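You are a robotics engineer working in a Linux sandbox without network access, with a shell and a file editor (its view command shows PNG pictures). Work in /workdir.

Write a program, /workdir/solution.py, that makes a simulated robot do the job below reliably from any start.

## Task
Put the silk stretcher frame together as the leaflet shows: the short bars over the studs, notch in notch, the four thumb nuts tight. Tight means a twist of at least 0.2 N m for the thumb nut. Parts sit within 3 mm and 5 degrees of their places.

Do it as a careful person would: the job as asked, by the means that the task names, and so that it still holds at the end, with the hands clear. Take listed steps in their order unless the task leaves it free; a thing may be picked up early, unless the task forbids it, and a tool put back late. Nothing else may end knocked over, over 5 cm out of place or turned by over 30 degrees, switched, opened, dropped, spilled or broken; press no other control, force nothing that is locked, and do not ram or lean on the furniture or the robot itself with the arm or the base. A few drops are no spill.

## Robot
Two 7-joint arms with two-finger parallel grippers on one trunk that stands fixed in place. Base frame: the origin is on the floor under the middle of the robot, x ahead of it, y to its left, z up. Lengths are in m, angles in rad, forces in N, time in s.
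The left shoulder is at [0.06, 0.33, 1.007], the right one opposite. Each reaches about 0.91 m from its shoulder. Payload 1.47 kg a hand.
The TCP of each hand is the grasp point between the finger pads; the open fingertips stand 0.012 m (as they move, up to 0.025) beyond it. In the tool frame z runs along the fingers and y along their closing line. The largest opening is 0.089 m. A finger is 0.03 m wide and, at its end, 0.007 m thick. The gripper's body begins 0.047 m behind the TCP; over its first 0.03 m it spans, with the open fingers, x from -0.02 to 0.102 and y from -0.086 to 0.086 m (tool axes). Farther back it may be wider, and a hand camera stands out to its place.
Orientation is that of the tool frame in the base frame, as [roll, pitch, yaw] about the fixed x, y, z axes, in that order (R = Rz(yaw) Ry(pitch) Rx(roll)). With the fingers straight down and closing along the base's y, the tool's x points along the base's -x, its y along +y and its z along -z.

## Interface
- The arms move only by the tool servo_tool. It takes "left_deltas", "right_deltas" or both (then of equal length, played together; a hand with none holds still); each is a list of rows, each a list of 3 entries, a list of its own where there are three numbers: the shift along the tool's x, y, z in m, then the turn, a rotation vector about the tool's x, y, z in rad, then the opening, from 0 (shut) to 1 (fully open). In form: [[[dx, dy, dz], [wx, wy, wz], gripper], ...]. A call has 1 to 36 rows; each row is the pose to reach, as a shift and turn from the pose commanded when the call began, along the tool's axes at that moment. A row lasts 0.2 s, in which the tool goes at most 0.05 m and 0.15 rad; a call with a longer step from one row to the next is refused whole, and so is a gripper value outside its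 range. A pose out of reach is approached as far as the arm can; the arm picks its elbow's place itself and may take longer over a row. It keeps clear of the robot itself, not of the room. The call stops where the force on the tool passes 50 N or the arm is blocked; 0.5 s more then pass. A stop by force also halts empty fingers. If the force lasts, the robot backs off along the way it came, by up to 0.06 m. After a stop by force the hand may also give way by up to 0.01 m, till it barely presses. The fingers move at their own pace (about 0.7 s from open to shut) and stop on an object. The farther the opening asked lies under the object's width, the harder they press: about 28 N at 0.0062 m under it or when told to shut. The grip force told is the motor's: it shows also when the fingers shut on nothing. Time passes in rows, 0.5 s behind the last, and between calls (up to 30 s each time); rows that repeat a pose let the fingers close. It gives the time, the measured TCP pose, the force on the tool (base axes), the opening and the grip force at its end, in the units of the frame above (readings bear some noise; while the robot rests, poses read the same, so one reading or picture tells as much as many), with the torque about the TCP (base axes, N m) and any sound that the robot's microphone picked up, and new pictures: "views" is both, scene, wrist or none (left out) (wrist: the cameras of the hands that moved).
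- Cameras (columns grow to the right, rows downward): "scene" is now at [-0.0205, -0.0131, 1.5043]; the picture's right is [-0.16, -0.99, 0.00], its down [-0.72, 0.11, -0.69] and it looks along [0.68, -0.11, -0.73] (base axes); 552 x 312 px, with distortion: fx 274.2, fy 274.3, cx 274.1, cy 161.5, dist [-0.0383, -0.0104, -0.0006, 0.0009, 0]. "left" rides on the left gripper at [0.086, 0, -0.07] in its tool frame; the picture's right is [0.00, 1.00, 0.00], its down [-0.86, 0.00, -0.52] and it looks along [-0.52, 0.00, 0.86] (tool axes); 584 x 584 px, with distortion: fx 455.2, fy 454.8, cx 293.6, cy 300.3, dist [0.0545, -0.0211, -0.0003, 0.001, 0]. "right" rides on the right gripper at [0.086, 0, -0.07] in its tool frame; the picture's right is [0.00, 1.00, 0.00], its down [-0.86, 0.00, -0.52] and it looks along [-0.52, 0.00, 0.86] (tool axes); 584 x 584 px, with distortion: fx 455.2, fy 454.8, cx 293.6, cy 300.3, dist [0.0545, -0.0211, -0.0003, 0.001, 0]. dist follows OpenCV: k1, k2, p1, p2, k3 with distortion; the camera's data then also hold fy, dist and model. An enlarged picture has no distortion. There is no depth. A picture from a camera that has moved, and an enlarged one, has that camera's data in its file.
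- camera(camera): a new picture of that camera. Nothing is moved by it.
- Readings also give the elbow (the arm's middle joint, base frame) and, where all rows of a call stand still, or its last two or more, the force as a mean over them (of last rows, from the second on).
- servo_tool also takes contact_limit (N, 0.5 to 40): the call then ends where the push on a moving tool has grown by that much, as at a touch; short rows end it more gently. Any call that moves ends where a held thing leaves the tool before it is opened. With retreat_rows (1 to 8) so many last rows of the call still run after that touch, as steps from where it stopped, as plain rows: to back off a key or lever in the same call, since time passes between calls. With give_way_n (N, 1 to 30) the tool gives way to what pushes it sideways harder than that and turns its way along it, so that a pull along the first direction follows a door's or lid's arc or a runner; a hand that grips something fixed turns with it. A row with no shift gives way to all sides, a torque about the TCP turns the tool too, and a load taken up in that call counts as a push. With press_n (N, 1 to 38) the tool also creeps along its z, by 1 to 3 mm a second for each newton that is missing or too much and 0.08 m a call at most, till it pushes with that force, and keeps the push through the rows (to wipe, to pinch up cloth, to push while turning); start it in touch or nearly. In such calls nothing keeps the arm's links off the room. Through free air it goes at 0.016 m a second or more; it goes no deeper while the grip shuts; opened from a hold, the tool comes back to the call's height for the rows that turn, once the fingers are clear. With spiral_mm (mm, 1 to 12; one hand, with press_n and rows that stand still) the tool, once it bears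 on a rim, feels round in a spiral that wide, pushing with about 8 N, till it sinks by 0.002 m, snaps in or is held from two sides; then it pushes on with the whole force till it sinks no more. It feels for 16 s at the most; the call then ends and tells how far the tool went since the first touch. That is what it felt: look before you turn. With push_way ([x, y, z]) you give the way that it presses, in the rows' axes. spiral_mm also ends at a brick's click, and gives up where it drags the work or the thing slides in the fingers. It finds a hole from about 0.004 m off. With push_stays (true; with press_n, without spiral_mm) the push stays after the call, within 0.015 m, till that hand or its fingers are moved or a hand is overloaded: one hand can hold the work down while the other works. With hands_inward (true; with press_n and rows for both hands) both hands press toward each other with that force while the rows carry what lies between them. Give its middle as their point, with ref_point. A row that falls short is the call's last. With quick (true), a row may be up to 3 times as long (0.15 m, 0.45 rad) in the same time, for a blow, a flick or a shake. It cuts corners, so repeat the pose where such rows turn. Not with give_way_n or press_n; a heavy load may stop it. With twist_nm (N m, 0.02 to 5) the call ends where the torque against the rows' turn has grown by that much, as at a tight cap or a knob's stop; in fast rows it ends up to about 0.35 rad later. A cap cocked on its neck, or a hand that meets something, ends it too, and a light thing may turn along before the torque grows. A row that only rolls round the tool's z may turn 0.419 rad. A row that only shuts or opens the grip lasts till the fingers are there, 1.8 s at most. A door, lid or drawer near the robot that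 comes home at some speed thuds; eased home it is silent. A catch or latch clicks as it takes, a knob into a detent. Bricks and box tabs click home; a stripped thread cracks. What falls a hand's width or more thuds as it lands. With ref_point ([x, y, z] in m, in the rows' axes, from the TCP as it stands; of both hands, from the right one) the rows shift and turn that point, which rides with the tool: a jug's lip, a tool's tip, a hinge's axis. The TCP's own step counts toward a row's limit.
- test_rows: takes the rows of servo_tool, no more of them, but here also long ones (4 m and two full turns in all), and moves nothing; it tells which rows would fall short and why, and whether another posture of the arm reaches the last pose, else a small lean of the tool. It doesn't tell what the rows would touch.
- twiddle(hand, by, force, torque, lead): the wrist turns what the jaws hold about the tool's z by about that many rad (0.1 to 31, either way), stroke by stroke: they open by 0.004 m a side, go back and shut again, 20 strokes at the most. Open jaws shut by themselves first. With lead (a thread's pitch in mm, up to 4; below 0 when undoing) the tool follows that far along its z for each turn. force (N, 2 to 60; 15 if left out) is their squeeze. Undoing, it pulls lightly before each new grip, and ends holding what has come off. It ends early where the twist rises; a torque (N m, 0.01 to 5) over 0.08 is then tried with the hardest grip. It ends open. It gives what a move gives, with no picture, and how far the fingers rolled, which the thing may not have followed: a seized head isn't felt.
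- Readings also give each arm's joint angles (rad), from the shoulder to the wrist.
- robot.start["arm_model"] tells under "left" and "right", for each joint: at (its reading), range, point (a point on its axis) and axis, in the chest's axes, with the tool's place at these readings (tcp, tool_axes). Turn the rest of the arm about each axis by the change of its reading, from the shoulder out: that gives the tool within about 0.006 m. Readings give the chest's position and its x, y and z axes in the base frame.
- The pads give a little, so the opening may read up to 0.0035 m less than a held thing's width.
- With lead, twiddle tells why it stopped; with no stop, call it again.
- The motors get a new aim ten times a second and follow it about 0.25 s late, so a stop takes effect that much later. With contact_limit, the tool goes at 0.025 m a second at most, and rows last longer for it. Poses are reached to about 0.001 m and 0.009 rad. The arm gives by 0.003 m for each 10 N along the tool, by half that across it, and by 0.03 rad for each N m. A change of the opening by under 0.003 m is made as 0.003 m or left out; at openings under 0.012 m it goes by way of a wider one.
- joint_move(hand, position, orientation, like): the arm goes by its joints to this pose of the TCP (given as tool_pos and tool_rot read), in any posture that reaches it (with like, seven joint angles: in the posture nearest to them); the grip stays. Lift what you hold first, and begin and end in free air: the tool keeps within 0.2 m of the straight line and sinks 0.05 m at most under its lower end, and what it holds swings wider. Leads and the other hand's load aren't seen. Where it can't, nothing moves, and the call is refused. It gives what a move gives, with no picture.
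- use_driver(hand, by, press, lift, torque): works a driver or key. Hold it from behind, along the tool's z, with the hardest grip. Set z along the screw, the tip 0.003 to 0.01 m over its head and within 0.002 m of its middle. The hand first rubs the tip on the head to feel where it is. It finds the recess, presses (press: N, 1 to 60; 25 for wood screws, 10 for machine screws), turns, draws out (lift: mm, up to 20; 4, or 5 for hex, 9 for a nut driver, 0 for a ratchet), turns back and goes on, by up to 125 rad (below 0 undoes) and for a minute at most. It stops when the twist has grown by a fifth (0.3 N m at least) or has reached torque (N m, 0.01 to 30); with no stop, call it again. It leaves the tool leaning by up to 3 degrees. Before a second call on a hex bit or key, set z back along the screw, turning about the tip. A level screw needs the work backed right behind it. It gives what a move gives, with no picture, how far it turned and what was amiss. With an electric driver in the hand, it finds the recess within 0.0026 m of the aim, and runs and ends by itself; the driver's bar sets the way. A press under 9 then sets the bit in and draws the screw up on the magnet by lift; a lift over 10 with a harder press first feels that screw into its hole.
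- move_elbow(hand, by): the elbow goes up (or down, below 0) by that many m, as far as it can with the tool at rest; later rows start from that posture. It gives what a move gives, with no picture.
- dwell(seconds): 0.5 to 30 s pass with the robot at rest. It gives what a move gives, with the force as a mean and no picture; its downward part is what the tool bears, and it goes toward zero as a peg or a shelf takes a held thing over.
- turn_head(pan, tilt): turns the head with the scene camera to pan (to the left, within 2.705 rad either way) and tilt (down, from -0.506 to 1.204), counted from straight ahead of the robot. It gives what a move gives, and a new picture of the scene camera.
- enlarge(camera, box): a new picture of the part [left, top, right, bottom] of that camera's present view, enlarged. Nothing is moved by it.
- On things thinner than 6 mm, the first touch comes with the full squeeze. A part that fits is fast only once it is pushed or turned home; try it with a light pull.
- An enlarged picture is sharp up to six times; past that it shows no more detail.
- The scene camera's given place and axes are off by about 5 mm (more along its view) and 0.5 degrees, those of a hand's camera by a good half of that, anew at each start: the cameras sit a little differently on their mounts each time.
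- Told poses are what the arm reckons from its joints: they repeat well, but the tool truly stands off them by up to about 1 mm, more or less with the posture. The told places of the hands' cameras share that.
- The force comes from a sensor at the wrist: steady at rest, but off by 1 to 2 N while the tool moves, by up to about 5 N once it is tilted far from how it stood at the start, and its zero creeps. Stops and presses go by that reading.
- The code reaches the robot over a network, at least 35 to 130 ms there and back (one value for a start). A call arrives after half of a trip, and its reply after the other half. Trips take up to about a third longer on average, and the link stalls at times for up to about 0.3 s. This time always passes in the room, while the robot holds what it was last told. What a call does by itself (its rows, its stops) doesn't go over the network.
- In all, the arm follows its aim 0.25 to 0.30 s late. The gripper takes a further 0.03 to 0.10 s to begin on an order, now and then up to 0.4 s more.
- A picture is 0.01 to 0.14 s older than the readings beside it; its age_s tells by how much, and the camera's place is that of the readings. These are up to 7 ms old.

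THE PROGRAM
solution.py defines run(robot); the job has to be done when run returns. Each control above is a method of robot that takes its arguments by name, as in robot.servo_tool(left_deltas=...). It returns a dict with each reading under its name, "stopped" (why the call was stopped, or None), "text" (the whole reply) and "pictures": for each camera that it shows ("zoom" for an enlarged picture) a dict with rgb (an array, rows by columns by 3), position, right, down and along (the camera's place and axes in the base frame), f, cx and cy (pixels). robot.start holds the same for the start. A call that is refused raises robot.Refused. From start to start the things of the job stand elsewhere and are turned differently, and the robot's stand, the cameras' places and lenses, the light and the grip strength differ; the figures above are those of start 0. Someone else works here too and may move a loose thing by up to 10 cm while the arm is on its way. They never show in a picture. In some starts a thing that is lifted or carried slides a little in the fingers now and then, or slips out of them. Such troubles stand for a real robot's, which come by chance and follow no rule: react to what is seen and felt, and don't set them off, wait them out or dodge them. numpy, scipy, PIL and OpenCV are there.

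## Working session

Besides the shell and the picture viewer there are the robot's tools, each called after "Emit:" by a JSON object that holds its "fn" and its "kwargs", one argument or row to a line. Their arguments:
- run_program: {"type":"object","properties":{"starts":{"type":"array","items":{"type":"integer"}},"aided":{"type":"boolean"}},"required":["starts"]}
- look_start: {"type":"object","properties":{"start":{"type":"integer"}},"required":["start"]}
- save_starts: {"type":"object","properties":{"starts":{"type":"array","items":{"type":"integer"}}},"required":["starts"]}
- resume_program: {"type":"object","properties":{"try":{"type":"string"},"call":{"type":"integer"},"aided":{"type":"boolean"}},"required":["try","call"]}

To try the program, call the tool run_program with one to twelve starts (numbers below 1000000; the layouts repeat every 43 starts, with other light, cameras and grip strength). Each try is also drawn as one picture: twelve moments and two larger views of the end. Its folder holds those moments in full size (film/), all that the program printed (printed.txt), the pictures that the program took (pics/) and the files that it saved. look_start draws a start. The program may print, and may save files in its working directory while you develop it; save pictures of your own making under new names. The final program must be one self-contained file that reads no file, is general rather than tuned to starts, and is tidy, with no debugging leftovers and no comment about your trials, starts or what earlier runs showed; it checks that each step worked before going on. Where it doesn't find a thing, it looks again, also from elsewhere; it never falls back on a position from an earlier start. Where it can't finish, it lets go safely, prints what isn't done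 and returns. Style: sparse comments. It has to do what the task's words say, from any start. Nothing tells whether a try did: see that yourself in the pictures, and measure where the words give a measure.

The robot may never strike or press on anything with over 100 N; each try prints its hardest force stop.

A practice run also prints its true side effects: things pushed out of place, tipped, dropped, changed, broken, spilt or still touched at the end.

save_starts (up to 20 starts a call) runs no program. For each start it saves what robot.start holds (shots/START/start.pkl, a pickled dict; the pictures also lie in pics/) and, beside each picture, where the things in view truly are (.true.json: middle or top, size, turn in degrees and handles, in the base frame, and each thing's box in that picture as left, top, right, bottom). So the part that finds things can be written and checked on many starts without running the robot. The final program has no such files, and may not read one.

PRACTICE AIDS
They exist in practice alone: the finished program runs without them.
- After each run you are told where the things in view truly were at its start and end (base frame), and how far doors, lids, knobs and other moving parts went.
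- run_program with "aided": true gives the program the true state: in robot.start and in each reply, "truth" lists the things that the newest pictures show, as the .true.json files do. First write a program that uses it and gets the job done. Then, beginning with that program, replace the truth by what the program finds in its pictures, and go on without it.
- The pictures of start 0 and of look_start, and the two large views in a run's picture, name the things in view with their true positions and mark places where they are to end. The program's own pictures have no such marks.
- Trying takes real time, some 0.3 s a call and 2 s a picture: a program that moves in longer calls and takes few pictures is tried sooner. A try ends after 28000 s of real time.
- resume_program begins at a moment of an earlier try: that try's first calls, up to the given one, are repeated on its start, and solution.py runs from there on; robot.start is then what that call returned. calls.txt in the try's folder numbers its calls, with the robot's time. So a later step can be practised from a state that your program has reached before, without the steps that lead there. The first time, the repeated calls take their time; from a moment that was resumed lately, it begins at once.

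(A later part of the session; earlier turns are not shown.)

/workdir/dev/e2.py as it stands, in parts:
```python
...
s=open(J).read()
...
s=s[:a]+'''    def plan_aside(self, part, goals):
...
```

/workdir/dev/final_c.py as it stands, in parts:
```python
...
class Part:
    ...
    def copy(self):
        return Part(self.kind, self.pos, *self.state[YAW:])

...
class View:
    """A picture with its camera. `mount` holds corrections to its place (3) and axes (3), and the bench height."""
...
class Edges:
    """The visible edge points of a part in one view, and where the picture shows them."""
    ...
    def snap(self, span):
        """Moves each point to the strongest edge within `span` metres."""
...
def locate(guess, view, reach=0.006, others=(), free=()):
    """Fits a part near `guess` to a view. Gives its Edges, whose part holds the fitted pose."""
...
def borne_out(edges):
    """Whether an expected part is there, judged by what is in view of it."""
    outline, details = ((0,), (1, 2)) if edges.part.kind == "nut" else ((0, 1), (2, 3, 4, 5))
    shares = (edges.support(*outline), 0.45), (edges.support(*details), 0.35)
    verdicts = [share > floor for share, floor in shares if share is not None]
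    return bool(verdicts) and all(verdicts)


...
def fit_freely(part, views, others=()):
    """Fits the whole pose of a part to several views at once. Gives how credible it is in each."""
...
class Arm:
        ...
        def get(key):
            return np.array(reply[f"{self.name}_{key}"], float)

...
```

View /workdir/dev/m7050.png

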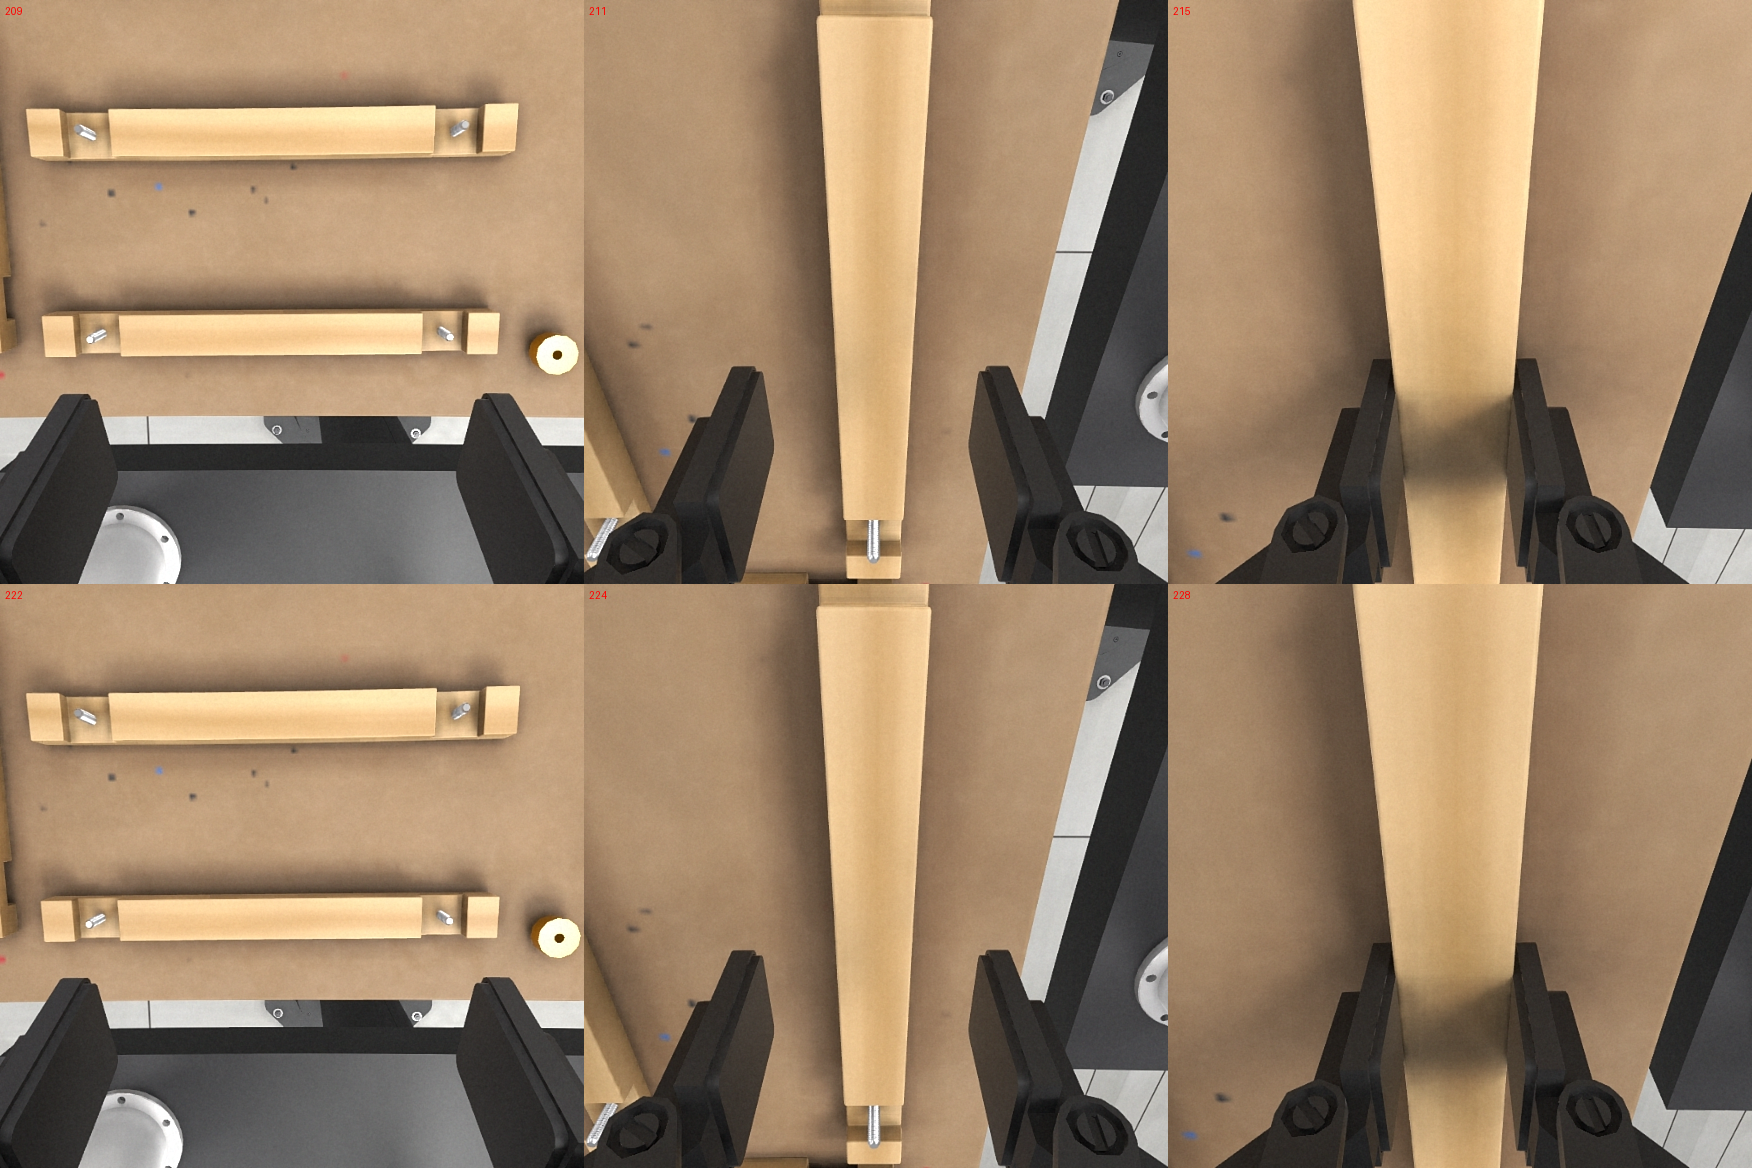

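Emit:
{"fn": "run_program", "kwargs": {
  "starts": [7050]
}}

```text
start 7050: the program crashed; ended at 962 s after 574 calls; force stops 0; side effects: none; picture: runs/053_start7050/film.png
truly, at the start (base frame, m): long frame bar middle [0.552, -0.122, 0.914], turned -89.0 degrees; long frame bar middle [0.476, -0.129, 0.914], turned -94.0 degrees; short frame bar middle [0.32, 0.121, 0.909], turned -98.0 degrees; short frame bar middle [0.396, -0.178, 0.909], turned -96.0 degrees; thumb nut middle [0.341, -0.036, 0.907], turned 68.0 degrees; thumb nut middle [0.392, -0.333, 0.907], turned -45.0 degrees; thumb nut middle [0.434, 0.074, 0.907], turned 22.0 degrees; thumb nut middle [0.329, -0.392, 0.907], turned -2.0 degrees; frame leaflet middle [0.699, -0.2, 1.02], turned -90.0 degrees
truly, at the end (base frame, m): long frame bar middle [0.484, 0.15, 0.914], turned -90.0 degrees; long frame bar middle [0.355, 0.153, 0.914], turned -90.0 degrees; short frame bar middle [0.442, 0.346, 0.909], turned 0.0 degrees; short frame bar middle [0.396, -0.178, 0.909], turned -96.0 degrees; thumb nut middle [0.341, -0.036, 0.907], turned 68.0 degrees; thumb nut middle [0.392, -0.333, 0.907], turned -45.0 degrees; thumb nut middle [0.337, -0.105, 0.907], turned -5.0 degrees; thumb nut middle [0.329, -0.392, 0.907], turned -2.0 degrees
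Setback: the long bars do not come to lie parallel.
Setback: the long bars do not come to lie parallel.
Setback: the long bars do not come to lie parallel.
Setback: the long bars do not come to lie parallel.
too many setbacks
```

```bash
cd /workdir; cp dev/final_c.py solution.py; grep -n "calibrated\|site\|SETBACK" runs/053_start7050/notes.txt | cut -c1-200; grep "pair" runs/053_start7050/notes.txt | awk '{printf "%s ", $NF}'; echo; n=$(grep -n "pair" runs/053_start7050/notes.txt | sed -n 2p | cut -d: -f1); sed -n "$((n-14)),$((n+42))p" runs/053_start7050/notes.txt | cut -c1-200
```

```text
10:  38.9 c20 calibrated right [ -1.88   1.66  -1.12  -2.09  -1.79   3.46 899.72] 21
17:  63.5 c32 calibrated left [  1.99  -2.36   0.49   1.89   0.58   3.5  900.51] 23
19:  63.5 c32 site [418. 150.   0.] front 0.288 cost 2.2
149: 305.2 c179 SETBACK the long bars do not come to lie parallel
264: 507.3 c301 SETBACK the long bars do not come to lie parallel
388: 718.4 c433 SETBACK the long bars do not come to lie parallel
511: 961.7 c574 SETBACK the long bars do not come to lie parallel
95.94 1.33 2.21 1.74 2.22 2.30 2.58 2.42 1.60 1.29 1.58 2.26 2.61 2.38 1.64 1.99 2.36 2.52 3.21 2.30 2.37 1.55 2.94 2.18 1.60 2.20 2.16 1.67 2.17 1.82 2.09 2.41 2.97 2.31 2.82 
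 157.2 c84 pic v025
 157.2 c84 expect long [ 1.61  2.35  0.   -0.64  0.    0.  ] 1.00/1.00/-/0.90/-/1.00
 162.3 c87 closed right long w 27.9 28.6 [-0.52 -0.08  0.5 ] [ 0.52  0.24 -0.12  1.85  0.03  1.05 -1.21]
 162.3 c88 pic v026
 162.3 c88 expect long [-0.57 -0.01  0.   -1.41  0.    0.  ] 0.89/0.91/-/-/-/-
 162.3 c88 inward long [ 550.02 -122.56    8.86] [-35.   0.   0.] 0.040 -> 0.075
 169.7 c92 pic v027
 169.7 c92 expect long [-0.07 -0.    0.21 -0.2  -2.46  0.  ] 0.89/0.92/-/-/-/-
 169.7 c92 expect long [-0.07 -0.    0.02 -0.05  0.    0.  ] 0.95/0.89/-/-/-/-
 174.4 c94 put -0.1
 175.4 c95 slide 0.24
 186.5 c100 pic v028
 186.5 c100 expect long [ 2.53 -1.69  0.    4.12  0.    0.  ] 1.00/1.00/0.30/1.00/0.32/1.00
 186.5 c100 expect long [ 1.62 -1.07  0.    9.22  0.    0.  ] 1.00/1.00/1.00/0.30/1.00/0.26
 186.5 c100 pair 1.33
 186.5 c100 take left long [355.95 147.68   0.  ] -> [355.01 147.25   0.  ] cost 0.1 shift 0 lean 0.0 space 0.092
 190.5 c102 pic v029
 190.5 c102 expect long [-1.54 -3.2   0.    4.95  0.    0.  ] 1.00/1.00/-/0.75/-/0.84
 195.6 c105 closed left long w 27.9 28.5 [ 0.03  0.17 -0.18] [ 0.78 -0.38 -0.2   2.53 -0.09  0.98 -0.93]
 195.6 c106 pic v030
 195.6 c106 expect long [0.07 0.   0.   1.17 0.   0.  ] 0.88/0.85/-/-/-/-
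 196.8 c107 slide 0.44
 203.2 c111 pic v031
 203.2 c111 expect long [ 1.35  3.09  0.   -4.63  0.    0.  ] 1.00/1.00/1.00/0.30/1.00/0.32
 203.2 c111 expect long [ 0.04 -1.47  0.    0.57  0.    0.  ] 1.00/1.00/0.30/1.00/0.37/1.00
 203.2 c111 pair 2.21
 203.2 c111 take left long [356.72 149.78   0.  ] -> [355.06 145.71   0.  ] cost 0.1 shift 0 lean 0.0 space 0.092
 207.3 c113 pic v032
 207.3 c113 expect long [-1.65 -2.95  0.    4.39  0.    0.  ] 1.00/1.00/0.81/-/0.84/-
 212.6 c116 closed left long w 27.9 28.2 [-0.14 -0.17  0.22] [ 0.78 -0.39 -0.22  2.53 -0.09  0.99 -0.93]
 212.6 c117 pic v033
 212.6 c117 expect long [-0.17 -0.    0.   -0.2   0.    0.  ] 0.88/0.85/-/-/-/-
 213.8 c118 slide 0.28
 220.3 c122 pic v034
 220.3 c122 expect long [ 1.42  4.28  0.   -4.12  0.    0.  ] 1.00/1.00/0.30/1.00/0.53/1.00
 220.3 c122 expect long [-0.07  1.52  0.   -0.28  0.    0.  ] 1.00/1.00/1.00/0.30/1.00/0.16
 220.3 c122 pair 1.74
 220.3 c122 take left long [356.23 150.01   0.  ] -> [354.98 147.26   0.  ] cost 0.1 shift 0 lean 0.0 space 0.092
 224.3 c124 pic v035
 224.3 c124 expect long [-1.54 -4.94  0.    3.02  0.    0.  ] 1.00/1.00/0.75/-/0.84/-
 229.4 c127 closed left long w 27.9 27.4 [ 0.14 -0.12 -0.17] [ 0.79 -0.38 -0.22  2.52 -0.1   0.99 -0.92]
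 229.4 c128 pic v036
 229.4 c128 expect long [0.04 0.   0.   1.28 0.   0.  ] 0.88/0.82/-/-/-/-
 230.6 c129 slide 0.20
 237.1 c133 pic v037
 237.1 c133 expect long [ 1.52  5.04  0.   -3.97  0.    0.  ] 1.00/1.00/0.30/1.00/0.53/1.00
 237.1 c133 expect long [ 0.04 -1.06  0.    0.66  0.    0.  ] 1.00/1.00/0.33/1.00/0.47/1.00
 237.1 c133 pair 2.22
 237.1 c133 take left long [356.68 152.02   0.  ] -> [355.02 146.11   0.  ] cost 0.1 shift 0 lean 0.0 space 0.092
 241.1 c135 pic v038
 241.1 c135 expect long [-1.17 -4.92  0.    1.62  0.    0.  ] 1.00/1.00/0.80/-/0.84/-
 246.4 c138 closed left long w 27.9 27.7 [ 0.51 -0.14  0.24] [ 0.8  -0.38 -0.23  2.52 -0.1   0.99 -0.93]
 246.4 c139 pic v039
 246.4 c139 expect long [ 0.34  0.    0.   -1.77  0.    0.  ] 0.77/0.82/-/-/-/-
 247.6 c140 slide 1.17
 248.7 c141 slide 0.32
 256.6 c146 pic v040
```

```bash
cd /workdir; for d in runs/04[3-9]_* runs/05[01]_*; do [ -f $d/notes.txt ] && echo "$(basename $d): $(grep ' pair ' $d/notes.txt | awk '{printf "%s ", $NF}')"; done
```

```text
043_start3026: 62.13 0.56 0.37 
043_start3027: 85.11 0.40 0.42 0.46 
043_start3029: 196.07 0.90 0.99 0.18 0.31 0.37 
043_start3030: 27.11 0.22 0.34 0.27 
043_start3032: 130.57 0.74 0.74 
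043_start3033: 60.29 0.61 0.69 0.32 
043_start3034: 89.83 0.29 0.27 
043_start3036: 62.40 0.67 1.02 1.09 1.03 
043_start3037: 212.13 0.32 0.49 0.26 
043_start3039: 57.69 0.32 0.28 
043_start3040: 44.25 0.27 0.30 
043_start3041: 56.45 1.00 1.12 0.35 
046_start3030: 27.24 0.69 0.45 
046_start49: 65.56 1.18 1.07 0.82 
046_start55: 140.14 0.35 0.81 
047_start4042: 54.89 0.60 0.45 
047_start4045: 76.49 0.51 0.42 
047_start4048: 65.76 0.73 0.64 0.66 0.26 0.29 
047_start4054: 174.12 0.93 0.39 
047_start4056: 60.21 0.27 0.27 0.32 
047_start4075: 63.21 0.17 0.32 
047_start4076: 34.34 1.48 0.58 0.51 0.50 0.60 
047_start4078: 63.81 0.17 0.26 
047_start4079: 63.75 0.94 0.64 
047_start4080: 74.01 0.60 0.56 
047_start4082: 62.21 0.44 0.45 
047_start4083: 66.85 71.85 7.22 0.15 0.06 0.12 0.23 0.15 
050_start5056: 
051_start5035: 92.77 1.04 0.78 0.83 
051_start5056: 99.57 0.30 0.38 
051_start6023: 74.99 1.04 0.64 
051_start6028: 71.93 0.83 0.37 
051_start6029: 90.09 9.61 27.00 0.63 0.57 0.45 
051_start6030: 78.92 0.65 0.73 0.50 
051_start6032: 176.06 0.81 0.89 0.91 0.41 0.42 
051_start6034: 60.31 45.63 0.32 0.17 
051_start6037: 82.81 0.26 0.07 
051_start6040: 25.67 0.51 0.73 
051_start6054: 34.38 0.60 0.35 
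051_start6061: 69.78 0.94 0.63 
```

```bash
cd /workdir; sed -n 187,464p solution.py; sed -n 570,606p solution.py; sed -n 720,742p solution.py
```

```text
class View:
    """A picture with its camera. `mount` holds corrections to its place (3) and axes (3), and the bench height."""

    def __init__(self, picture, mount):
        self.told_eye = np.array(picture["position"], float)
        self.told_axes = Rotation.from_matrix(np.column_stack([picture[k] for k in ("right", "down", "along")])).as_matrix()
        self.focal = np.array([picture["f"], picture.get("fy", picture["f"])])
        self.centre = np.array([picture["cx"], picture["cy"]])
        self.dist = np.array(picture.get("dist", np.zeros(5)), float)
        self.mount = mount
        rgb = cv2.GaussianBlur(np.asarray(picture["rgb"], np.float32), (0, 0), 0.7)
        red, green, blue = np.moveaxis(rgb, -1, 0)
        brown = (red > 1.08 * green) & (green > 1.05 * blue) & (green > 50) & (green < 1.75 * blue)
        if brown.mean() > 0.02:
            rgb *= BOARD_COLOUR / np.median(rgb[brown & (green <= np.percentile(green[brown], 80))], axis=0)
        red, green, blue = np.moveaxis(rgb, -1, 0)
        warm = 600 * (red - blue) / (red + green + blue + 30)
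        self.layers = np.dstack([(red + green) / 2, 1.5 * (green - blue), warm, np.minimum(warm, 60)])
        black = ((rgb.max(-1) < 95) & (red - blue < 16)).astype(np.uint8)
        labels, _ = ndimage.label(cv2.morphologyEx(black, cv2.MORPH_OPEN, np.ones((5, 5))))
        fingers = np.isin(labels, np.setdiff1d(labels[-1], [0]))
        self.clear = 1 - cv2.dilate(fingers.astype(np.float32), np.ones((11, 11)))

    def camera(self):
        eye = self.told_eye + self.told_axes @ self.mount[:3] - self.mount[6] * UP
        return eye, self.told_axes @ turn(self.mount[3:6])

    def project(self, points):
        eye, axes = self.camera()
        local = (points - eye) @ axes
        depth = np.maximum(local[..., 2], 1e-3)
        x, y = local[..., 0] / depth, local[..., 1] / depth
        k1, k2, p1, p2, k3 = self.dist
        r2 = np.minimum(x * x + y * y, 2.0)
        gain = 1 + r2 * (k1 + r2 * (k2 + r2 * k3))
        bent = np.stack([x * gain + 2 * p1 * x * y + p2 * (r2 + 2 * x * x),
                         y * gain + p1 * (r2 + 2 * y * y) + 2 * p2 * x * y], -1)
        return bent * self.focal + self.centre

    def sees(self, points, others=()):
        """Which points lie in the picture, behind neither a finger nor one of the other parts."""
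        seen = sample(self.clear, self.project(points)) > 0.99
        for other in others:
            top = other.heights()[1]
            for level in (top, top - 0.007, top - 0.014):
                seen &= (points[..., 2] > level + 0.003) | (other.distance(self.at_level(points, level)) > 0.002)
        return seen

    def at_level(self, points, level):
        """Where the lines of sight through the points meet this level."""
        eye = self.camera()[0]
        return eye + (points - eye) * (level - eye[2]) / (points[..., 2:] - eye[2])


def sample(image, pixels):
    """Bilinear samples at an array of (column, row); zero outside the image."""
    flat = np.clip(pixels, -10, 1e4).astype(np.float32).reshape(-1, pixels.shape[-2], 2)
    return cv2.remap(image, flat, None, cv2.INTER_LINEAR).reshape(pixels.shape[:-1] + image.shape[2:])


def edge_rows(points, darker, group, layers=(LIGHT, WOOD), tangent=None, slack=0.0):
    """Rows of: a point on an edge, the way from bright to dark, the tangent, its slack, the layers that show it, its group."""
    darker = np.broadcast_to(darker, points.shape)
    tangent = np.cross(UP, darker) if tangent is None else np.broadcast_to(tangent, points.shape)
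    return np.c_[points, darker, tangent, np.broadcast_to(slack, len(points)), np.tile([*layers, group], (len(points), 1))]


def flank_outline(kind, sign):
    """Edge rows of a bar's side face, the lower edge first. Groups: two long edges, two ends, two notches."""
    top, across = HEIGHT[kind], sign * (HALF_WIDTH - EDGE_ROUNDING)
    xs = np.arange(0.004 - HALF_LENGTH[kind], HALF_LENGTH[kind] - 0.002, 0.003)
    outside = np.abs(np.abs(xs) - JOINT_AT[kind]) - HALF_NOTCH
    for group, way in enumerate((-1, 1)):
        cut = (outside < 0) & ((kind == "long") == (way > 0))
        points = np.c_[xs, np.full(len(xs), across), np.where(cut, top / 2, group * top)]
        rows = edge_rows(points, way * UP, group, tangent=heading(0.0))
        rows[cut, -1] = 4 + (xs[cut] < 0)
        yield rows[np.abs(outside) > 0.002]
        notch_foot = top / 2 * (kind == "long")
        for x, darker, low, high in ((HALF_LENGTH[kind], 1, 0.0, top), (JOINT_AT[kind] - HALF_NOTCH, 1, notch_foot, notch_foot + top / 2),
                                     (JOINT_AT[kind] + HALF_NOTCH, -1, notch_foot, notch_foot + top / 2)):
            wall = np.linspace([way * x, across, low + 0.0015], [way * x, across, high - 0.0015], 8)
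            yield edge_rows(wall, way * darker * heading(0.0), 2 + group, tangent=UP)


def bar_outline(kind, eye, up):
    """Edge rows of a bar's lit faces, in its own frame, as are `eye` and `up`. Groups: two sides, two ends, two joints."""
    def line(start, end, darker, group, count):
        points = np.linspace([*start, top], [*end, top], count)
        # Of a side face that looks narrow, the upper or the lower edge may show.
        strip = (eye - points) @ darker * top / max(eye[2], 0.03)
        is_narrow = (strip > 0) & (strip < 0.02 * np.linalg.norm(eye - points, axis=1))
        points[is_narrow, 2] = top / 2
        return edge_rows(points, darker, group, slack=is_narrow * strip / 2)

    if abs(up[1]) > 0.85:
        yield from flank_outline(kind, np.sign(up[1]))
        return
    top, half = HEIGHT[kind], HALF_WIDTH - EDGE_ROUNDING
    for group, sign in enumerate((1, -1)):
        ahead, aside = np.array([sign, 0, 0]), np.array([0, sign, 0])
        end = sign * (HALF_LENGTH[kind] - EDGE_ROUNDING)
        if up @ aside > 0.12 and eye @ aside > half:
            lower = next(flank_outline(kind, sign))
            lower[:, -1] = group
            yield lower
        else:
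            yield line((-0.096, sign * half), (0.096, sign * half), aside, group, 49)
        yield line((end, -0.011), (end, 0.011), ahead, 2 + group, 12)
        if kind == "short":
            yield edge_rows(ring(HOLE_RADIUS, 20) + [sign * HOLE_AT, 0, top], -ring(1, 20), 4 + group, (LIGHT, LIGHT))
            continue
        for way in (1, -1):
            wall = sign * (STUD_AT - way * (HALF_NOTCH + EDGE_ROUNDING))
            yield edge_rows(np.linspace([wall, -0.011, top], [wall, 0.011, top], 8), way * ahead, 2 + group)
            yield line((sign * 0.133, way * half), (sign * 0.147, way * half), way * aside * sign, 2 + group, 6)
        foot = STUD_AT * ahead
        away = np.arctan2(*(foot - eye)[1::-1])
        for flank in (heading(away + np.pi / 2), heading(away - np.pi / 2)):
            shank = foot + STUD_RADIUS * flank + np.outer(np.linspace(0.021, 0.026, 5), UP)
            yield edge_rows(shank, -flank, 4 + group, (WARM, LIGHT), UP + heading(away))
        cap = np.array([heading(away + angle) for angle in np.linspace(-1.1, 1.1, 9)])
        yield edge_rows(foot + STUD_RADIUS * cap + (STUD_TOP - 0.001) * UP, -cap, 4 + group, (WARM, LIGHT))


def nut_outline(eye, tilt):
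    """Edge rows of a nut seen from `eye`, in the nut's frame. Groups: rim, bore, collar."""
    def silhouette(points, tangent, outward, group):
        """Those of the points that the nut's other step neither hides nor backs."""
        radius, low, high = steps[not group]
        ahead = (np.linspace(low, high, 8)[:, None, None] - points[:, 2:]) / (sight[2] + 1e-9)
        bare = apart(points + ahead * sight, (0, 0)).min(0) > radius + 0.0008
        normal = np.cross(np.broadcast_to(tangent, points.shape), sight)
        normal *= np.sign((normal * outward).sum(1, keepdims=True)) / (np.linalg.norm(normal, axis=1, keepdims=True) + 1e-9)
        return edge_rows(points, normal, group, (BRASS, BRASS), tangent)[bare]

    top, radial = HEIGHT["nut"], ring(1, 48)
    steps = (NUT_RADIUS, COLLAR_HEIGHT, top), (COLLAR_RADIUS, 0.0, COLLAR_HEIGHT - 0.001)
    sight = (eye - top / 2 * UP) / np.linalg.norm(eye - top / 2 * UP)
    near = radial @ sight > 0
    if abs(sight[2]) > 0.3:
        bore = ring(NUT_BORE, 20) + top * UP if sight[2] > 0 else ring(COLLAR_BORE, 20) + 0.0007 * UP
        yield edge_rows(bore, -ring(1, 20), 1, (BRASS, LIGHT))
    if tilt < 0.3:
        yield edge_rows(NUT_RADIUS * radial + top * UP, radial, 0, (BRASS, LIGHT))
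    elif tilt > np.pi - 0.3:
        yield edge_rows(NUT_RADIUS * radial + COLLAR_HEIGHT * UP, radial, 0, (BRASS, LIGHT))
        yield edge_rows(COLLAR_RADIUS * radial, radial, 2, (BRASS, LIGHT))[radial @ sight > 0.12]
    else:
        for radius, level, facing, group in ((NUT_RADIUS, top, 1, 0), (NUT_RADIUS, COLLAR_HEIGHT, -1, 0), (COLLAR_RADIUS, 0.0, -1, 2)):
            outer = radial[near != (facing * sight[2] > 0)]
            yield silhouette(radius * outer + level * UP, np.cross(UP, outer), outer + facing * UP, group)
        for way in (1, -1):
            flank = heading(np.arctan2(sight[1], sight[0]) + way * np.pi / 2)
            yield silhouette(NUT_RADIUS * flank + np.outer(np.linspace(0.006, 0.014, 5), UP), UP, flank, 0)


class Edges:
    """The visible edge points of a part in one view, and where the picture shows them."""

    def __init__(self, part, view, others=()):
        self.part, self.view = part, view
        axes = part.axes()
        eye = (view.camera()[0] - part.pos) @ axes
        rows = np.vstack(list(nut_outline(eye, part.tilt) if part.kind == "nut" else bar_outline(part.kind, eye, axes[2])))
        rows = rows[view.sees(part.pos + rows[:, :3] @ axes.T, others)]
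        self.local, self.layers, self.group = rows[:, :3], rows[:, 10:12].astype(int), rows[:, 12].astype(int)
        points = part.pos + self.local @ axes.T
        self.pixels = view.project(points)
        darker, tangent = (view.project(points + 1e-4 * rows[:, k:k + 3] @ axes.T) - self.pixels for k in (3, 6))
        normal = tangent[:, ::-1] * [1, -1] / (np.linalg.norm(tangent, axis=1, keepdims=True) + 1e-12)
        self.scale = np.abs((darker * normal).sum(1)) / 1e-4 + 1e-6
        self.normal = normal * np.sign((darker * normal).sum(1))[:, None]
        self.found = self.in_view = np.zeros(len(rows), bool)
        self.sigma, self.slack = np.hypot(0.35, 0.00012 * self.scale), rows[:, 9] * self.scale

    def predicted(self):
        return self.view.project(self.part.pos + self.local @ self.part.axes().T)

    def drop(self, pixels, reach):
        """How much darker it gets across the edge at `pixels` (..., point, 2), over `reach` pixels each way."""
        gap = self.normal * reach[:, None]
        fall = sample(self.view.layers, pixels - gap) - sample(self.view.layers, pixels + gap)
        index = np.arange(len(self.local))
        fall = np.maximum(fall[..., index, self.layers[:, 0]], fall[..., index, self.layers[:, 1]])
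        return fall * (sample(self.view.clear, pixels) > 0.99)

    def snap(self, span):
        """Moves each point to the strongest edge within `span` metres."""
        if not len(self.local):
            return self
        steps = np.linspace(-1, 1, 25)
        reach = np.maximum(span * self.scale, 2.0) + self.slack
        offsets = steps[:, None] * reach
        window = self.pixels + offsets[..., None] * self.normal
        fall = self.drop(window, np.clip(0.0004 * self.scale, 1.0, 2.0))
        best = np.argmax(fall * (1 - 0.3 * steps[:, None] ** 2), axis=0)
        index = np.arange(len(best))
        peak = fall[best, index]
        weight = np.maximum(fall - 0.6 * peak, 0) * (np.abs(offsets - offsets[best, index]) < 2.5)
        shift = (weight * offsets).sum(0) / (weight.sum(0) + 1e-9)
        self.pixels = self.pixels + self.normal * (shift - np.clip(shift, -self.slack, self.slack))[:, None]
        self.found = (peak > 7) & (best > 0) & (best < len(steps) - 1)
        self.in_view = self.found | (sample(self.view.clear, window) > 0.99).all(axis=0)
        return self

    def misfit(self):
        return ((self.predicted() - self.pixels) * self.normal).sum(1) / self.sigma

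    def support(self, *groups):
        """Share of the visible points (of these groups) that the picture bears out; None if too few are in view."""
        chosen = self.in_view & np.isin(self.group, groups or self.group)
        if chosen.sum() < 8:
            return None
        return float((self.found & (np.abs(self.misfit()) < 3.0))[chosen].mean())


def adjust(matches, knobs, rounds=4):
    """Robust least squares. A knob is ([(array, index), ...], spread of its prior)."""
    def shift(slots, amount):
        for array, index in slots:
            array[index] += amount

    def residuals():
        return np.concatenate([m.misfit()[m.found] for m in matches])

    prior = np.array([spread for _, spread in knobs]) ** -2.0
    moved = np.zeros(len(knobs))
    for _ in range(rounds):
        base = residuals()
        if len(base) < 6:
            return
        columns = []
        for slots, _ in knobs:
            shift(slots, 1e-5)
            columns.append((residuals() - base) / 1e-5)
            shift(slots, -1e-5)
        slope = np.array(columns)
        weight = 1 / (1 + (base / max(1.5, 1.5 * np.median(np.abs(base)))) ** 2)
        step = -np.linalg.solve((slope * weight) @ slope.T + np.diag(prior), (slope * weight) @ base + prior * moved)
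        moved += step
        for (slots, _), amount in zip(knobs, step):
            shift(slots, amount)


def search(part, view, others, along, across, swing=0.0):
    """Moves the part to the best of a grid of poses, up to so far along it, across it and round."""
    edges = Edges(part, view, others)
    if len(edges.local) < 12:
        return
    moves = np.zeros((3, 6))
    moves[:2, :3], moves[2, YAW] = rot_z(part.yaw).T[:2], 1.0
    slopes = []
    for move in moves:
        part.state += 1e-5 * move
        slopes.append((edges.predicted() - edges.pixels) / 1e-5)
        part.state -= 1e-5 * move
    grid = np.array(list(itertools.product(*[np.arange(-round(half / step), round(half / step) + 1) * step
                                             for half, step in ((along, 0.0012), (across, 0.0012), (swing, 0.012))])))
    fall = edges.drop(edges.pixels + np.tensordot(grid, np.array(slopes), 1), np.maximum(0.0011 * edges.scale, 1.3) + edges.slack)
    part.state += grid[np.argmax(np.clip(fall, -10, 45) @ np.where(edges.group < 2, 1.0, 2.0))] @ moves


def locate(guess, view, reach=0.006, others=(), free=()):
    """Fits a part near `guess` to a view. Gives its Edges, whose part holds the fitted pose."""
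    part = guess.copy()
    is_bar = part.kind != "nut"
    if reach:
        search(part, view, others, reach, reach, min(6 * reach, 0.06) * is_bar)
    knobs = [([(part.state, index)], 0.003 if index <= Z else 0.03) for index in (X, Y, *((YAW,) if is_bar else ()), *free)]
    for span in (0.002, 0.0012, 0.0008):
        edges = Edges(part, view, others).snap(span)
        adjust([edges], knobs, 2)
    if is_bar and edges.found[edges.group >= 2].sum() < 6:
        along = part.axes()[:, 0]
        part.state[:3] -= (part.pos - guess.pos) @ along * along
    return edges



def credibility(edges):
    """0 to 1: how well the fit shows a part of just this kind."""
    seen = [share for share in map(edges.support, range(6)) if share is not None]
    least, usual = (2, 2) if edges.part.kind == "nut" else (3, 6)
    if len(seen) < least:
        return 0.0
    return float(np.mean(seen) * min(1.0, 0.3 + 1.5 * min(seen)) * min(1.0, len(seen) / usual) ** 0.25)


def borne_out(edges):
    """Whether an expected part is there, judged by what is in view of it."""
    outline, details = ((0,), (1, 2)) if edges.part.kind == "nut" else ((0, 1), (2, 3, 4, 5))
    shares = (edges.support(*outline), 0.45), (edges.support(*details), 0.35)
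    verdicts = [share > floor for share, floor in shares if share is not None]
    return bool(verdicts) and all(verdicts)


def most_telling(part, views, others=()):
    return sorted(views, key=lambda view: -np.sqrt(Edges(part, view, others).scale).sum())[:2]


def best_fit(guess, views, reach, others=(), free=()):
    return max((locate(guess, view, reach, others, free) for view in most_telling(guess, views, others)), key=credibility)


def fit_freely(part, views, others=()):
    """Fits the whole pose of a part to several views at once. Gives how credible it is in each."""
    turns = (PITCH, ROLL) if part.kind == "nut" else (YAW, PITCH, ROLL)
    knobs = [([(part.state, index)], 0.005 if index <= Z else 0.1) for index in (X, Y, Z, *turns)]
    for span in (0.003, 0.002, 0.0012, 0.0008):
        matches = [Edges(part, view, others).snap(span) for view in views]
        adjust(matches, knobs, 2)
    return [credibility(edges) for edges in matches]


    return best and best.settle()


def calibrate(parts, views):
    """Fits the views' common mount together with the parts. Gives the matches that it rests on."""
    mount = views[0].mount
    matches, knobs = [], [([(mount, index)], spread) for index, spread in enumerate([0.004] * 3 + [0.01] * 3 + [0.02])]
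    for part in parts:
        fits = [locate(part, view, 0.012, without(parts, part), (Z, PITCH)) for view in views]
        fits = [edges for edges in fits if credibility(edges) > 0.55]
        if fits:
            part.state[[X, Y]] = np.mean([edges.part.pos[:2] for edges in fits], axis=0)
            for edges in fits:
                edges.part = part
            matches += fits
            knobs += [([(part.state, index)], spread) for index, spread in ((X, 0.02), (Y, 0.02), (YAW, 0.1))]
    if matches:
        adjust(matches, knobs, 8)
        for span in (0.0012, 0.0008):
            matches = [Edges(edges.part, edges.view).snap(span) for edges in matches]
            adjust(matches, knobs, 3)
    return matches
```

```bash
cd /workdir; sed -n 1,22p runs/053_start7050/notes.txt | cut -c1-330; tail -22 runs/053_start7050/notes.txt | cut -c1-200; ls dev | tr '\n' ' '
```

```text
   7.2 c3 pic v001
   9.6 c5 pic v002
  19.2 c8 pic v003
  21.6 c10 pic v004
  25.4 c12 pic v005
  29.1 c14 pic v006
  32.1 c16 pic v007
  35.1 c18 pic v008
  38.9 c20 pic v009
  38.9 c20 calibrated right [ -1.88   1.66  -1.12  -2.09  -1.79   3.46 899.72] 21
  45.2 c22 elbow right -0.193 1.228 -> 1.273 [ 0.48 -0.87 -0.67  2.14 -0.5   1.72  2.09] [-0.13 -0.63 -0.36  2.17 -0.21  1.57  1.74] [ 0.3  -0.52  0.2 ] [0.6 0.2 0.1] False
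  50.0 c24 pic v010
  53.8 c26 pic v011
  56.7 c28 pic v012
  59.7 c30 pic v013
  63.5 c32 pic v014
  63.5 c32 calibrated left [  1.99  -2.36   0.49   1.89   0.58   3.5  900.51] 23
  63.5 c32 survey 4 8 s[321, 119, 0, 1427, 0, 0] s[394, -179, 0, 1462, 0, 0] l[474, -131, 0, 1496, 0, 0] l[549, -125, 0, 1584, 0, 0] n[339, -37, 0, -454, 0, 0] n[327, -392, 0, 0, 0, 0] n[390, -334, 0, 0, 0, 0] n[434, 72, 0, -341, 0, 0]
  63.5 c32 site [418. 150.   0.] front 0.288 cost 2.2
  63.5 c32 mark
  63.5 c32 mark
  63.5 c32 take left nut [433.51  72.42   0.  ] -> [ 338. -105.    0.] cost 1.0 shift 0 lean 0.0 space 0.044
 931.0 c553 expect long [ 1.74  5.59  0.   -1.7   0.    0.  ] 1.00/1.00/0.30/1.00/0.37/1.00
 931.0 c553 pair 2.31
 931.0 c553 take left long [356.27 151.09   0.  ] -> [354.47 147.05   0.  ] cost 0.1 shift 0 lean 0.0 space 0.092
 935.0 c555 pic v153
 935.0 c555 expect long [-1.73 -5.74  0.    2.93  0.    0.  ] 1.00/1.00/0.78/-/0.84/-
 939.8 c558 closed left long w 27.9 28.4 [0.58 0.17 0.22] [ 1.08 -0.42 -0.5   2.52 -0.22  1.01 -0.82]
 939.8 c559 pic v154
 939.8 c559 expect long [0.27 0.   0.   1.58 0.   0.  ] 0.65/0.85/-/-/-/-
 941.0 c560 slide 0.68
 942.1 c561 slide 0.58
 948.5 c565 pic v155
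 948.5 c565 expect long [-0.25 -1.79  0.    0.05  0.    0.  ] 1.00/1.00/0.30/1.00/0.37/1.00
 948.5 c565 expect long [ 1.56  5.65  0.   -3.84  0.    0.  ] 1.00/1.00/0.30/1.00/0.42/1.00
 948.5 c565 pair 2.82
 948.5 c565 take left long [356.57 152.91   0.  ] -> [354.23 145.25   0.  ] cost 0.1 shift 0 lean 0.0 space 0.091
 953.0 c567 pic v156
 953.0 c567 expect long [-1.28 -5.38  0.    2.53  0.    0.  ] 1.00/1.00/0.75/-/0.84/-
 957.8 c570 closed left long w 27.9 28.2 [ 0.13 -0.3   0.22] [ 1.1  -0.43 -0.51  2.52 -0.24  1.01 -0.81]
 957.8 c571 pic v157
 957.8 c571 expect long [-0.06 -0.    0.    0.11  0.    0.  ] 0.88/0.85/-/-/-/-
 959.0 c572 slide 0.51
 961.7 c574 SETBACK the long bars do not come to lie parallel
D.pkl cam.py e1.py e2.py e3.py e4.py e40.py e41.py e42.py e43.py e44.py e45.py e46.py e47.py e48.py e49.py e5.py e50.py e51.py e52.py e6.py e7.py e8.py ed.py ends038.png ends052.png f.sh final_a.py final_b.py final_c.py leaf.png lib0.py m.png m7050.png mm.py mont.py ov.txt ov0.png ov1.png ov2.png ov3.png overview.py show.py src_v1 src_v10 src_v2_pre src_v3 src_v4 src_v5 src_v6 src_v7 src_v8 src_v9 strip.npy sum.sh t1.py t10.py t11.py t12.py t13.py t14.py t15.py t16.py t17.py t18.py t19.py t2.py t20.py t21.py t22.py t23.py t3.py t4.py t5.out t5.py t5b.py t6.py t7.py t8.py t9.py viz.py x0.py x1.py x2.py x3.py x4.py x5.py x6.py 
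```

```bash
cd /workdir; cat > dev/t24.py <<'E'
import sys, pickle, glob, numpy as np, cv2
sys.path.insert(0,'dev')
import final_c as S
np.set_printoptions(precision=2, suppress=True, linewidth=200)
def load(run, n):
    d=pickle.load(open(f'runs/{run}/v{n:03d}.pkl','rb')); d['rgb']=cv2.imread(f'runs/{run}/v{n:03d}.png')[...,::-1]
    v=S.View(d,d['mount'].copy()); parts=[S.Part(k,s[:3],*s[3:]) for k,s in d['parts']]
    return d,v,parts
def shares(e): return "/".join("-" if s is None else f"{s:.2f}" for s in map(e.support, range(6)))
if __name__=='__main__':
    run='053_start7050'
    for n in (28,29,31,32,34,35,155,156):
        d,v,parts=load(run,n)
        print(n,d['arm'],d['pos']*1e3,'f',d['f'],d.get('fy'),d['dist'],d.get('age_s'))
        for p in parts:
            if p.kind!='long': continue
            e=S.locate(p,v,0.007)
            if not S.borne_out(e): continue
            q=e.part.copy(); S.fit_freely(q,[v]) 
            e2=S.Edges(q,v).snap(0.0008)
            print('   flat',e.part.state*1e3,shares(e),' free',q.state*1e3,shares(e2))
E
python dev/t24.py; echo; for d in runs/051_start60{23,28,29,30,32,34} runs/047_start40{42,45,48,54}; do grep -B2 " pair " $d/notes.txt | grep expect | sed -n 2,3p | cut -c1-120; done
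```

```text
28 left [367.78 149.4  215.22] f 455.2 454.8 [ 0.05 -0.02 -0.    0.    0.  ] 0.036
   flat [ 355.95  147.68    0.   4716.68    0.      0.  ] 1.00/1.00/0.30/1.00/0.32/1.00  free [ 354.98  148.95   -2.44 4719.89   -9.08  -26.09] 1.00/1.00/1.00/1.00/1.00/1.00
   flat [ 485.01  148.25    0.   4720.04    0.      0.  ] 1.00/1.00/1.00/0.30/1.00/0.26  free [ 485.51  147.9    -1.93 4718.56   -6.92    5.86] 1.00/1.00/1.00/1.00/1.00/1.00
29 left [356.29 147.95  78.13] f 455.2 454.8 [ 0.05 -0.02 -0.    0.    0.  ] 0.025
   flat [ 354.41  144.48    0.   4721.63    0.      0.  ] 1.00/1.00/-/0.75/-/0.84  free [ 354.39  148.52   -0.76 4721.68  -12.32    1.23] 1.00/1.00/-/0.93/-/1.00
   flat [ 481.84  145.55    0.   4722.35    0.      0.  ] -/1.00/-/0.75/-/1.00  free [ 482.78  144.96    0.59 4726.01   -1.08   37.82] -/1.00/-/0.75/-/1.00
31 left [368.28 150.52 215.02] f 455.2 454.8 [ 0.05 -0.02 -0.    0.    0.  ] 0.052
   flat [ 356.72  149.78    0.   1574.57    0.      0.  ] 1.00/1.00/1.00/0.30/1.00/0.32  free [ 355.7   150.98   -2.43 1576.74    7.57   27.01] 1.00/1.00/1.00/1.00/1.00/1.00
   flat [ 485.05  146.77    0.   4720.61    0.      0.  ] 1.00/1.00/0.30/1.00/0.37/1.00  free [ 485.47  147.64   -1.8  4719.1    -6.04    0.03] 1.00/1.00/1.00/1.00/1.00/1.00
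32 left [357.06 149.71  77.69] f 455.2 454.8 [ 0.05 -0.02 -0.    0.    0.  ] 0.041
   flat [ 355.07  146.83    0.   1578.96    0.      0.  ] 1.00/1.00/0.81/-/0.84/-  free [ 355.08  150.27   -0.79 1579.22   11.02   -3.12] 1.00/1.00/0.92/-/0.95/-
   flat [ 481.81  145.34    0.   4722.07    0.      0.  ] -/1.00/-/0.75/-/1.00  free [ 485.52  147.07   -2.35 4738.92   15.41   47.93] -/1.00/-/0.75/-/1.00
34 left [368.08 149.76 214.78] f 455.2 454.8 [ 0.05 -0.02 -0.    0.    0.  ] 0.042
   flat [ 356.23  150.01    0.   1574.64    0.      0.  ] 1.00/1.00/0.30/1.00/0.53/1.00  free [ 355.12  149.79   -2.53 1576.37    9.37   33.46] 1.00/1.00/1.00/1.00/1.00/1.00
   flat [ 484.98  148.29    0.   4720.33    0.      0.  ] 1.00/1.00/1.00/0.30/1.00/0.16  free [ 485.5   147.8    -1.93 4718.91   -5.97    4.99] 1.00/1.00/1.00/1.00/1.00/1.00
35 left [356.17 149.6   78.29] f 455.2 454.8 [ 0.05 -0.02 -0.    0.    0.  ] 0.031
   flat [ 354.68  145.07    0.   1577.66    0.      0.  ] 1.00/1.00/0.75/-/0.84/-  free [ 354.65  149.28   -0.9  1577.82   11.67   -0.47] 1.00/1.00/0.93/-/1.00/-
   flat [ 481.6   145.24    0.   4719.95    0.      0.  ] -/1.00/-/0.67/-/1.00  free [ 486.79  148.04   -3.42 4743.46   19.57   57.17] -/1.00/-/0.75/-/1.00
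155 left [360.67 157.16 214.71] f 455.2 454.8 [ 0.05 -0.02 -0.    0.    0.  ] 0.048
   flat [ 484.22  146.3     0.   4720.5     0.      0.  ] 1.00/1.00/0.30/1.00/0.37/1.00  free [ 484.82  147.31   -2.14 4718.13   -7.82    5.49] 1.00/1.00/1.00/1.00/1.00/1.00
   flat [ 356.57  152.91    0.   1575.34    0.      0.  ] 1.00/1.00/0.30/1.00/0.42/1.00  free [ 355.89  152.21   -2.46 1575.97    9.5    16.85] 1.00/1.00/1.00/1.00/1.00/1.00
156 left [349.23 159.95  78.12] f 455.2 454.8 [ 0.05 -0.02 -0.    0.    0.  ] 0.047
   flat [ 355.29  147.53    0.   1577.86    0.      0.  ] 1.00/1.00/0.75/-/0.84/-  free [ 355.34  151.77   -1.1  1577.39   12.6    -1.52] 1.00/1.00/0.93/-/0.95/-

 202.2 c109 expect long [-0.05 -0.27  0.    0.19  0.    0.  ] 1.00/1.00/1.00/1.00/1.00/1.00
 202.2 c109 expect long [0.35 0.15 0.   2.87 0.   0.  ] 1.00/1.00/1.00/1.00/1.00/1.00
 147.2 c81 expect long [ 0.02  0.26  0.   -0.09  0.    0.  ] 1.00/1.00/1.00/1.00/1.00/1.00
 147.2 c81 expect long [ 0.15  0.45  0.   -1.11  0.    0.  ] 1.00/1.00/1.00/1.00/1.00/1.00
 182.7 c93 expect long [ 0.41 -0.27  0.    0.45  0.    0.  ] 1.00/1.00/1.00/1.00/1.00/1.00
 182.7 c93 expect long [ 0.04 -0.05  0.    1.37  0.    0.  ] 1.00/1.00/1.00/1.00/1.00/1.00
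 137.7 c77 expect long [0.   0.6  0.   2.13 0.   0.  ] 1.00/1.00/1.00/1.00/1.00/1.00
 137.7 c77 expect long [ 0.51  0.12  0.   -0.07  0.    0.  ] 1.00/1.00/1.00/1.00/1.00/1.00
 248.7 c125 expect long [-0.84 -0.81  0.    7.79  0.    0.  ] 1.00/1.00/1.00/1.00/1.00/1.00
 248.7 c125 expect long [-1.07  0.26  0.    8.95  0.    0.  ] 1.00/1.00/1.00/1.00/1.00/1.00
 184.9 c93 expect long [-0.15 -0.59  0.   -0.38  0.    0.  ] 1.00/1.00/1.00/1.00/1.00/1.00
 210.1 c109 expect long [0.08 0.19 0.   0.05 0.   0.  ] 1.00/1.00/1.00/0.97/1.00/1.00
 158.3 c84 expect long [ 0.88  0.64  0.   -3.38  0.    0.  ] 1.00/1.00/1.00/1.00/1.00/1.00
 158.3 c84 expect long [ 1.12  1.8   0.   -3.74  0.    0.  ] 1.00/1.00/1.00/1.00/1.00/1.00
 208.3 c112 expect long [ 0.    0.03  0.   -0.3   0.    0.  ] 1.00/1.00/1.00/0.95/1.00/1.00
 208.3 c112 expect long [ 0.3  -1.55  0.    0.72  0.    0.  ] 1.00/1.00/0.89/1.00/1.00/1.00
 160.0 c85 expect long [-0.11 -0.08  0.   -0.06  0.    0.  ] 1.00/1.00/1.00/0.97/1.00/1.00
 160.0 c85 expect long [ 0.36 -0.46  0.    0.6   0.    0.  ] 1.00/1.00/1.00/0.81/1.00/0.89
 206.8 c107 expect long [-0.81  0.37  0.    2.07  0.    0.  ] 1.00/1.00/1.00/0.97/1.00/1.00
 206.8 c107 expect long [-0.6   0.78  0.    4.83  0.    0.  ] 1.00/1.00/1.00/1.00/1.00/1.00
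```

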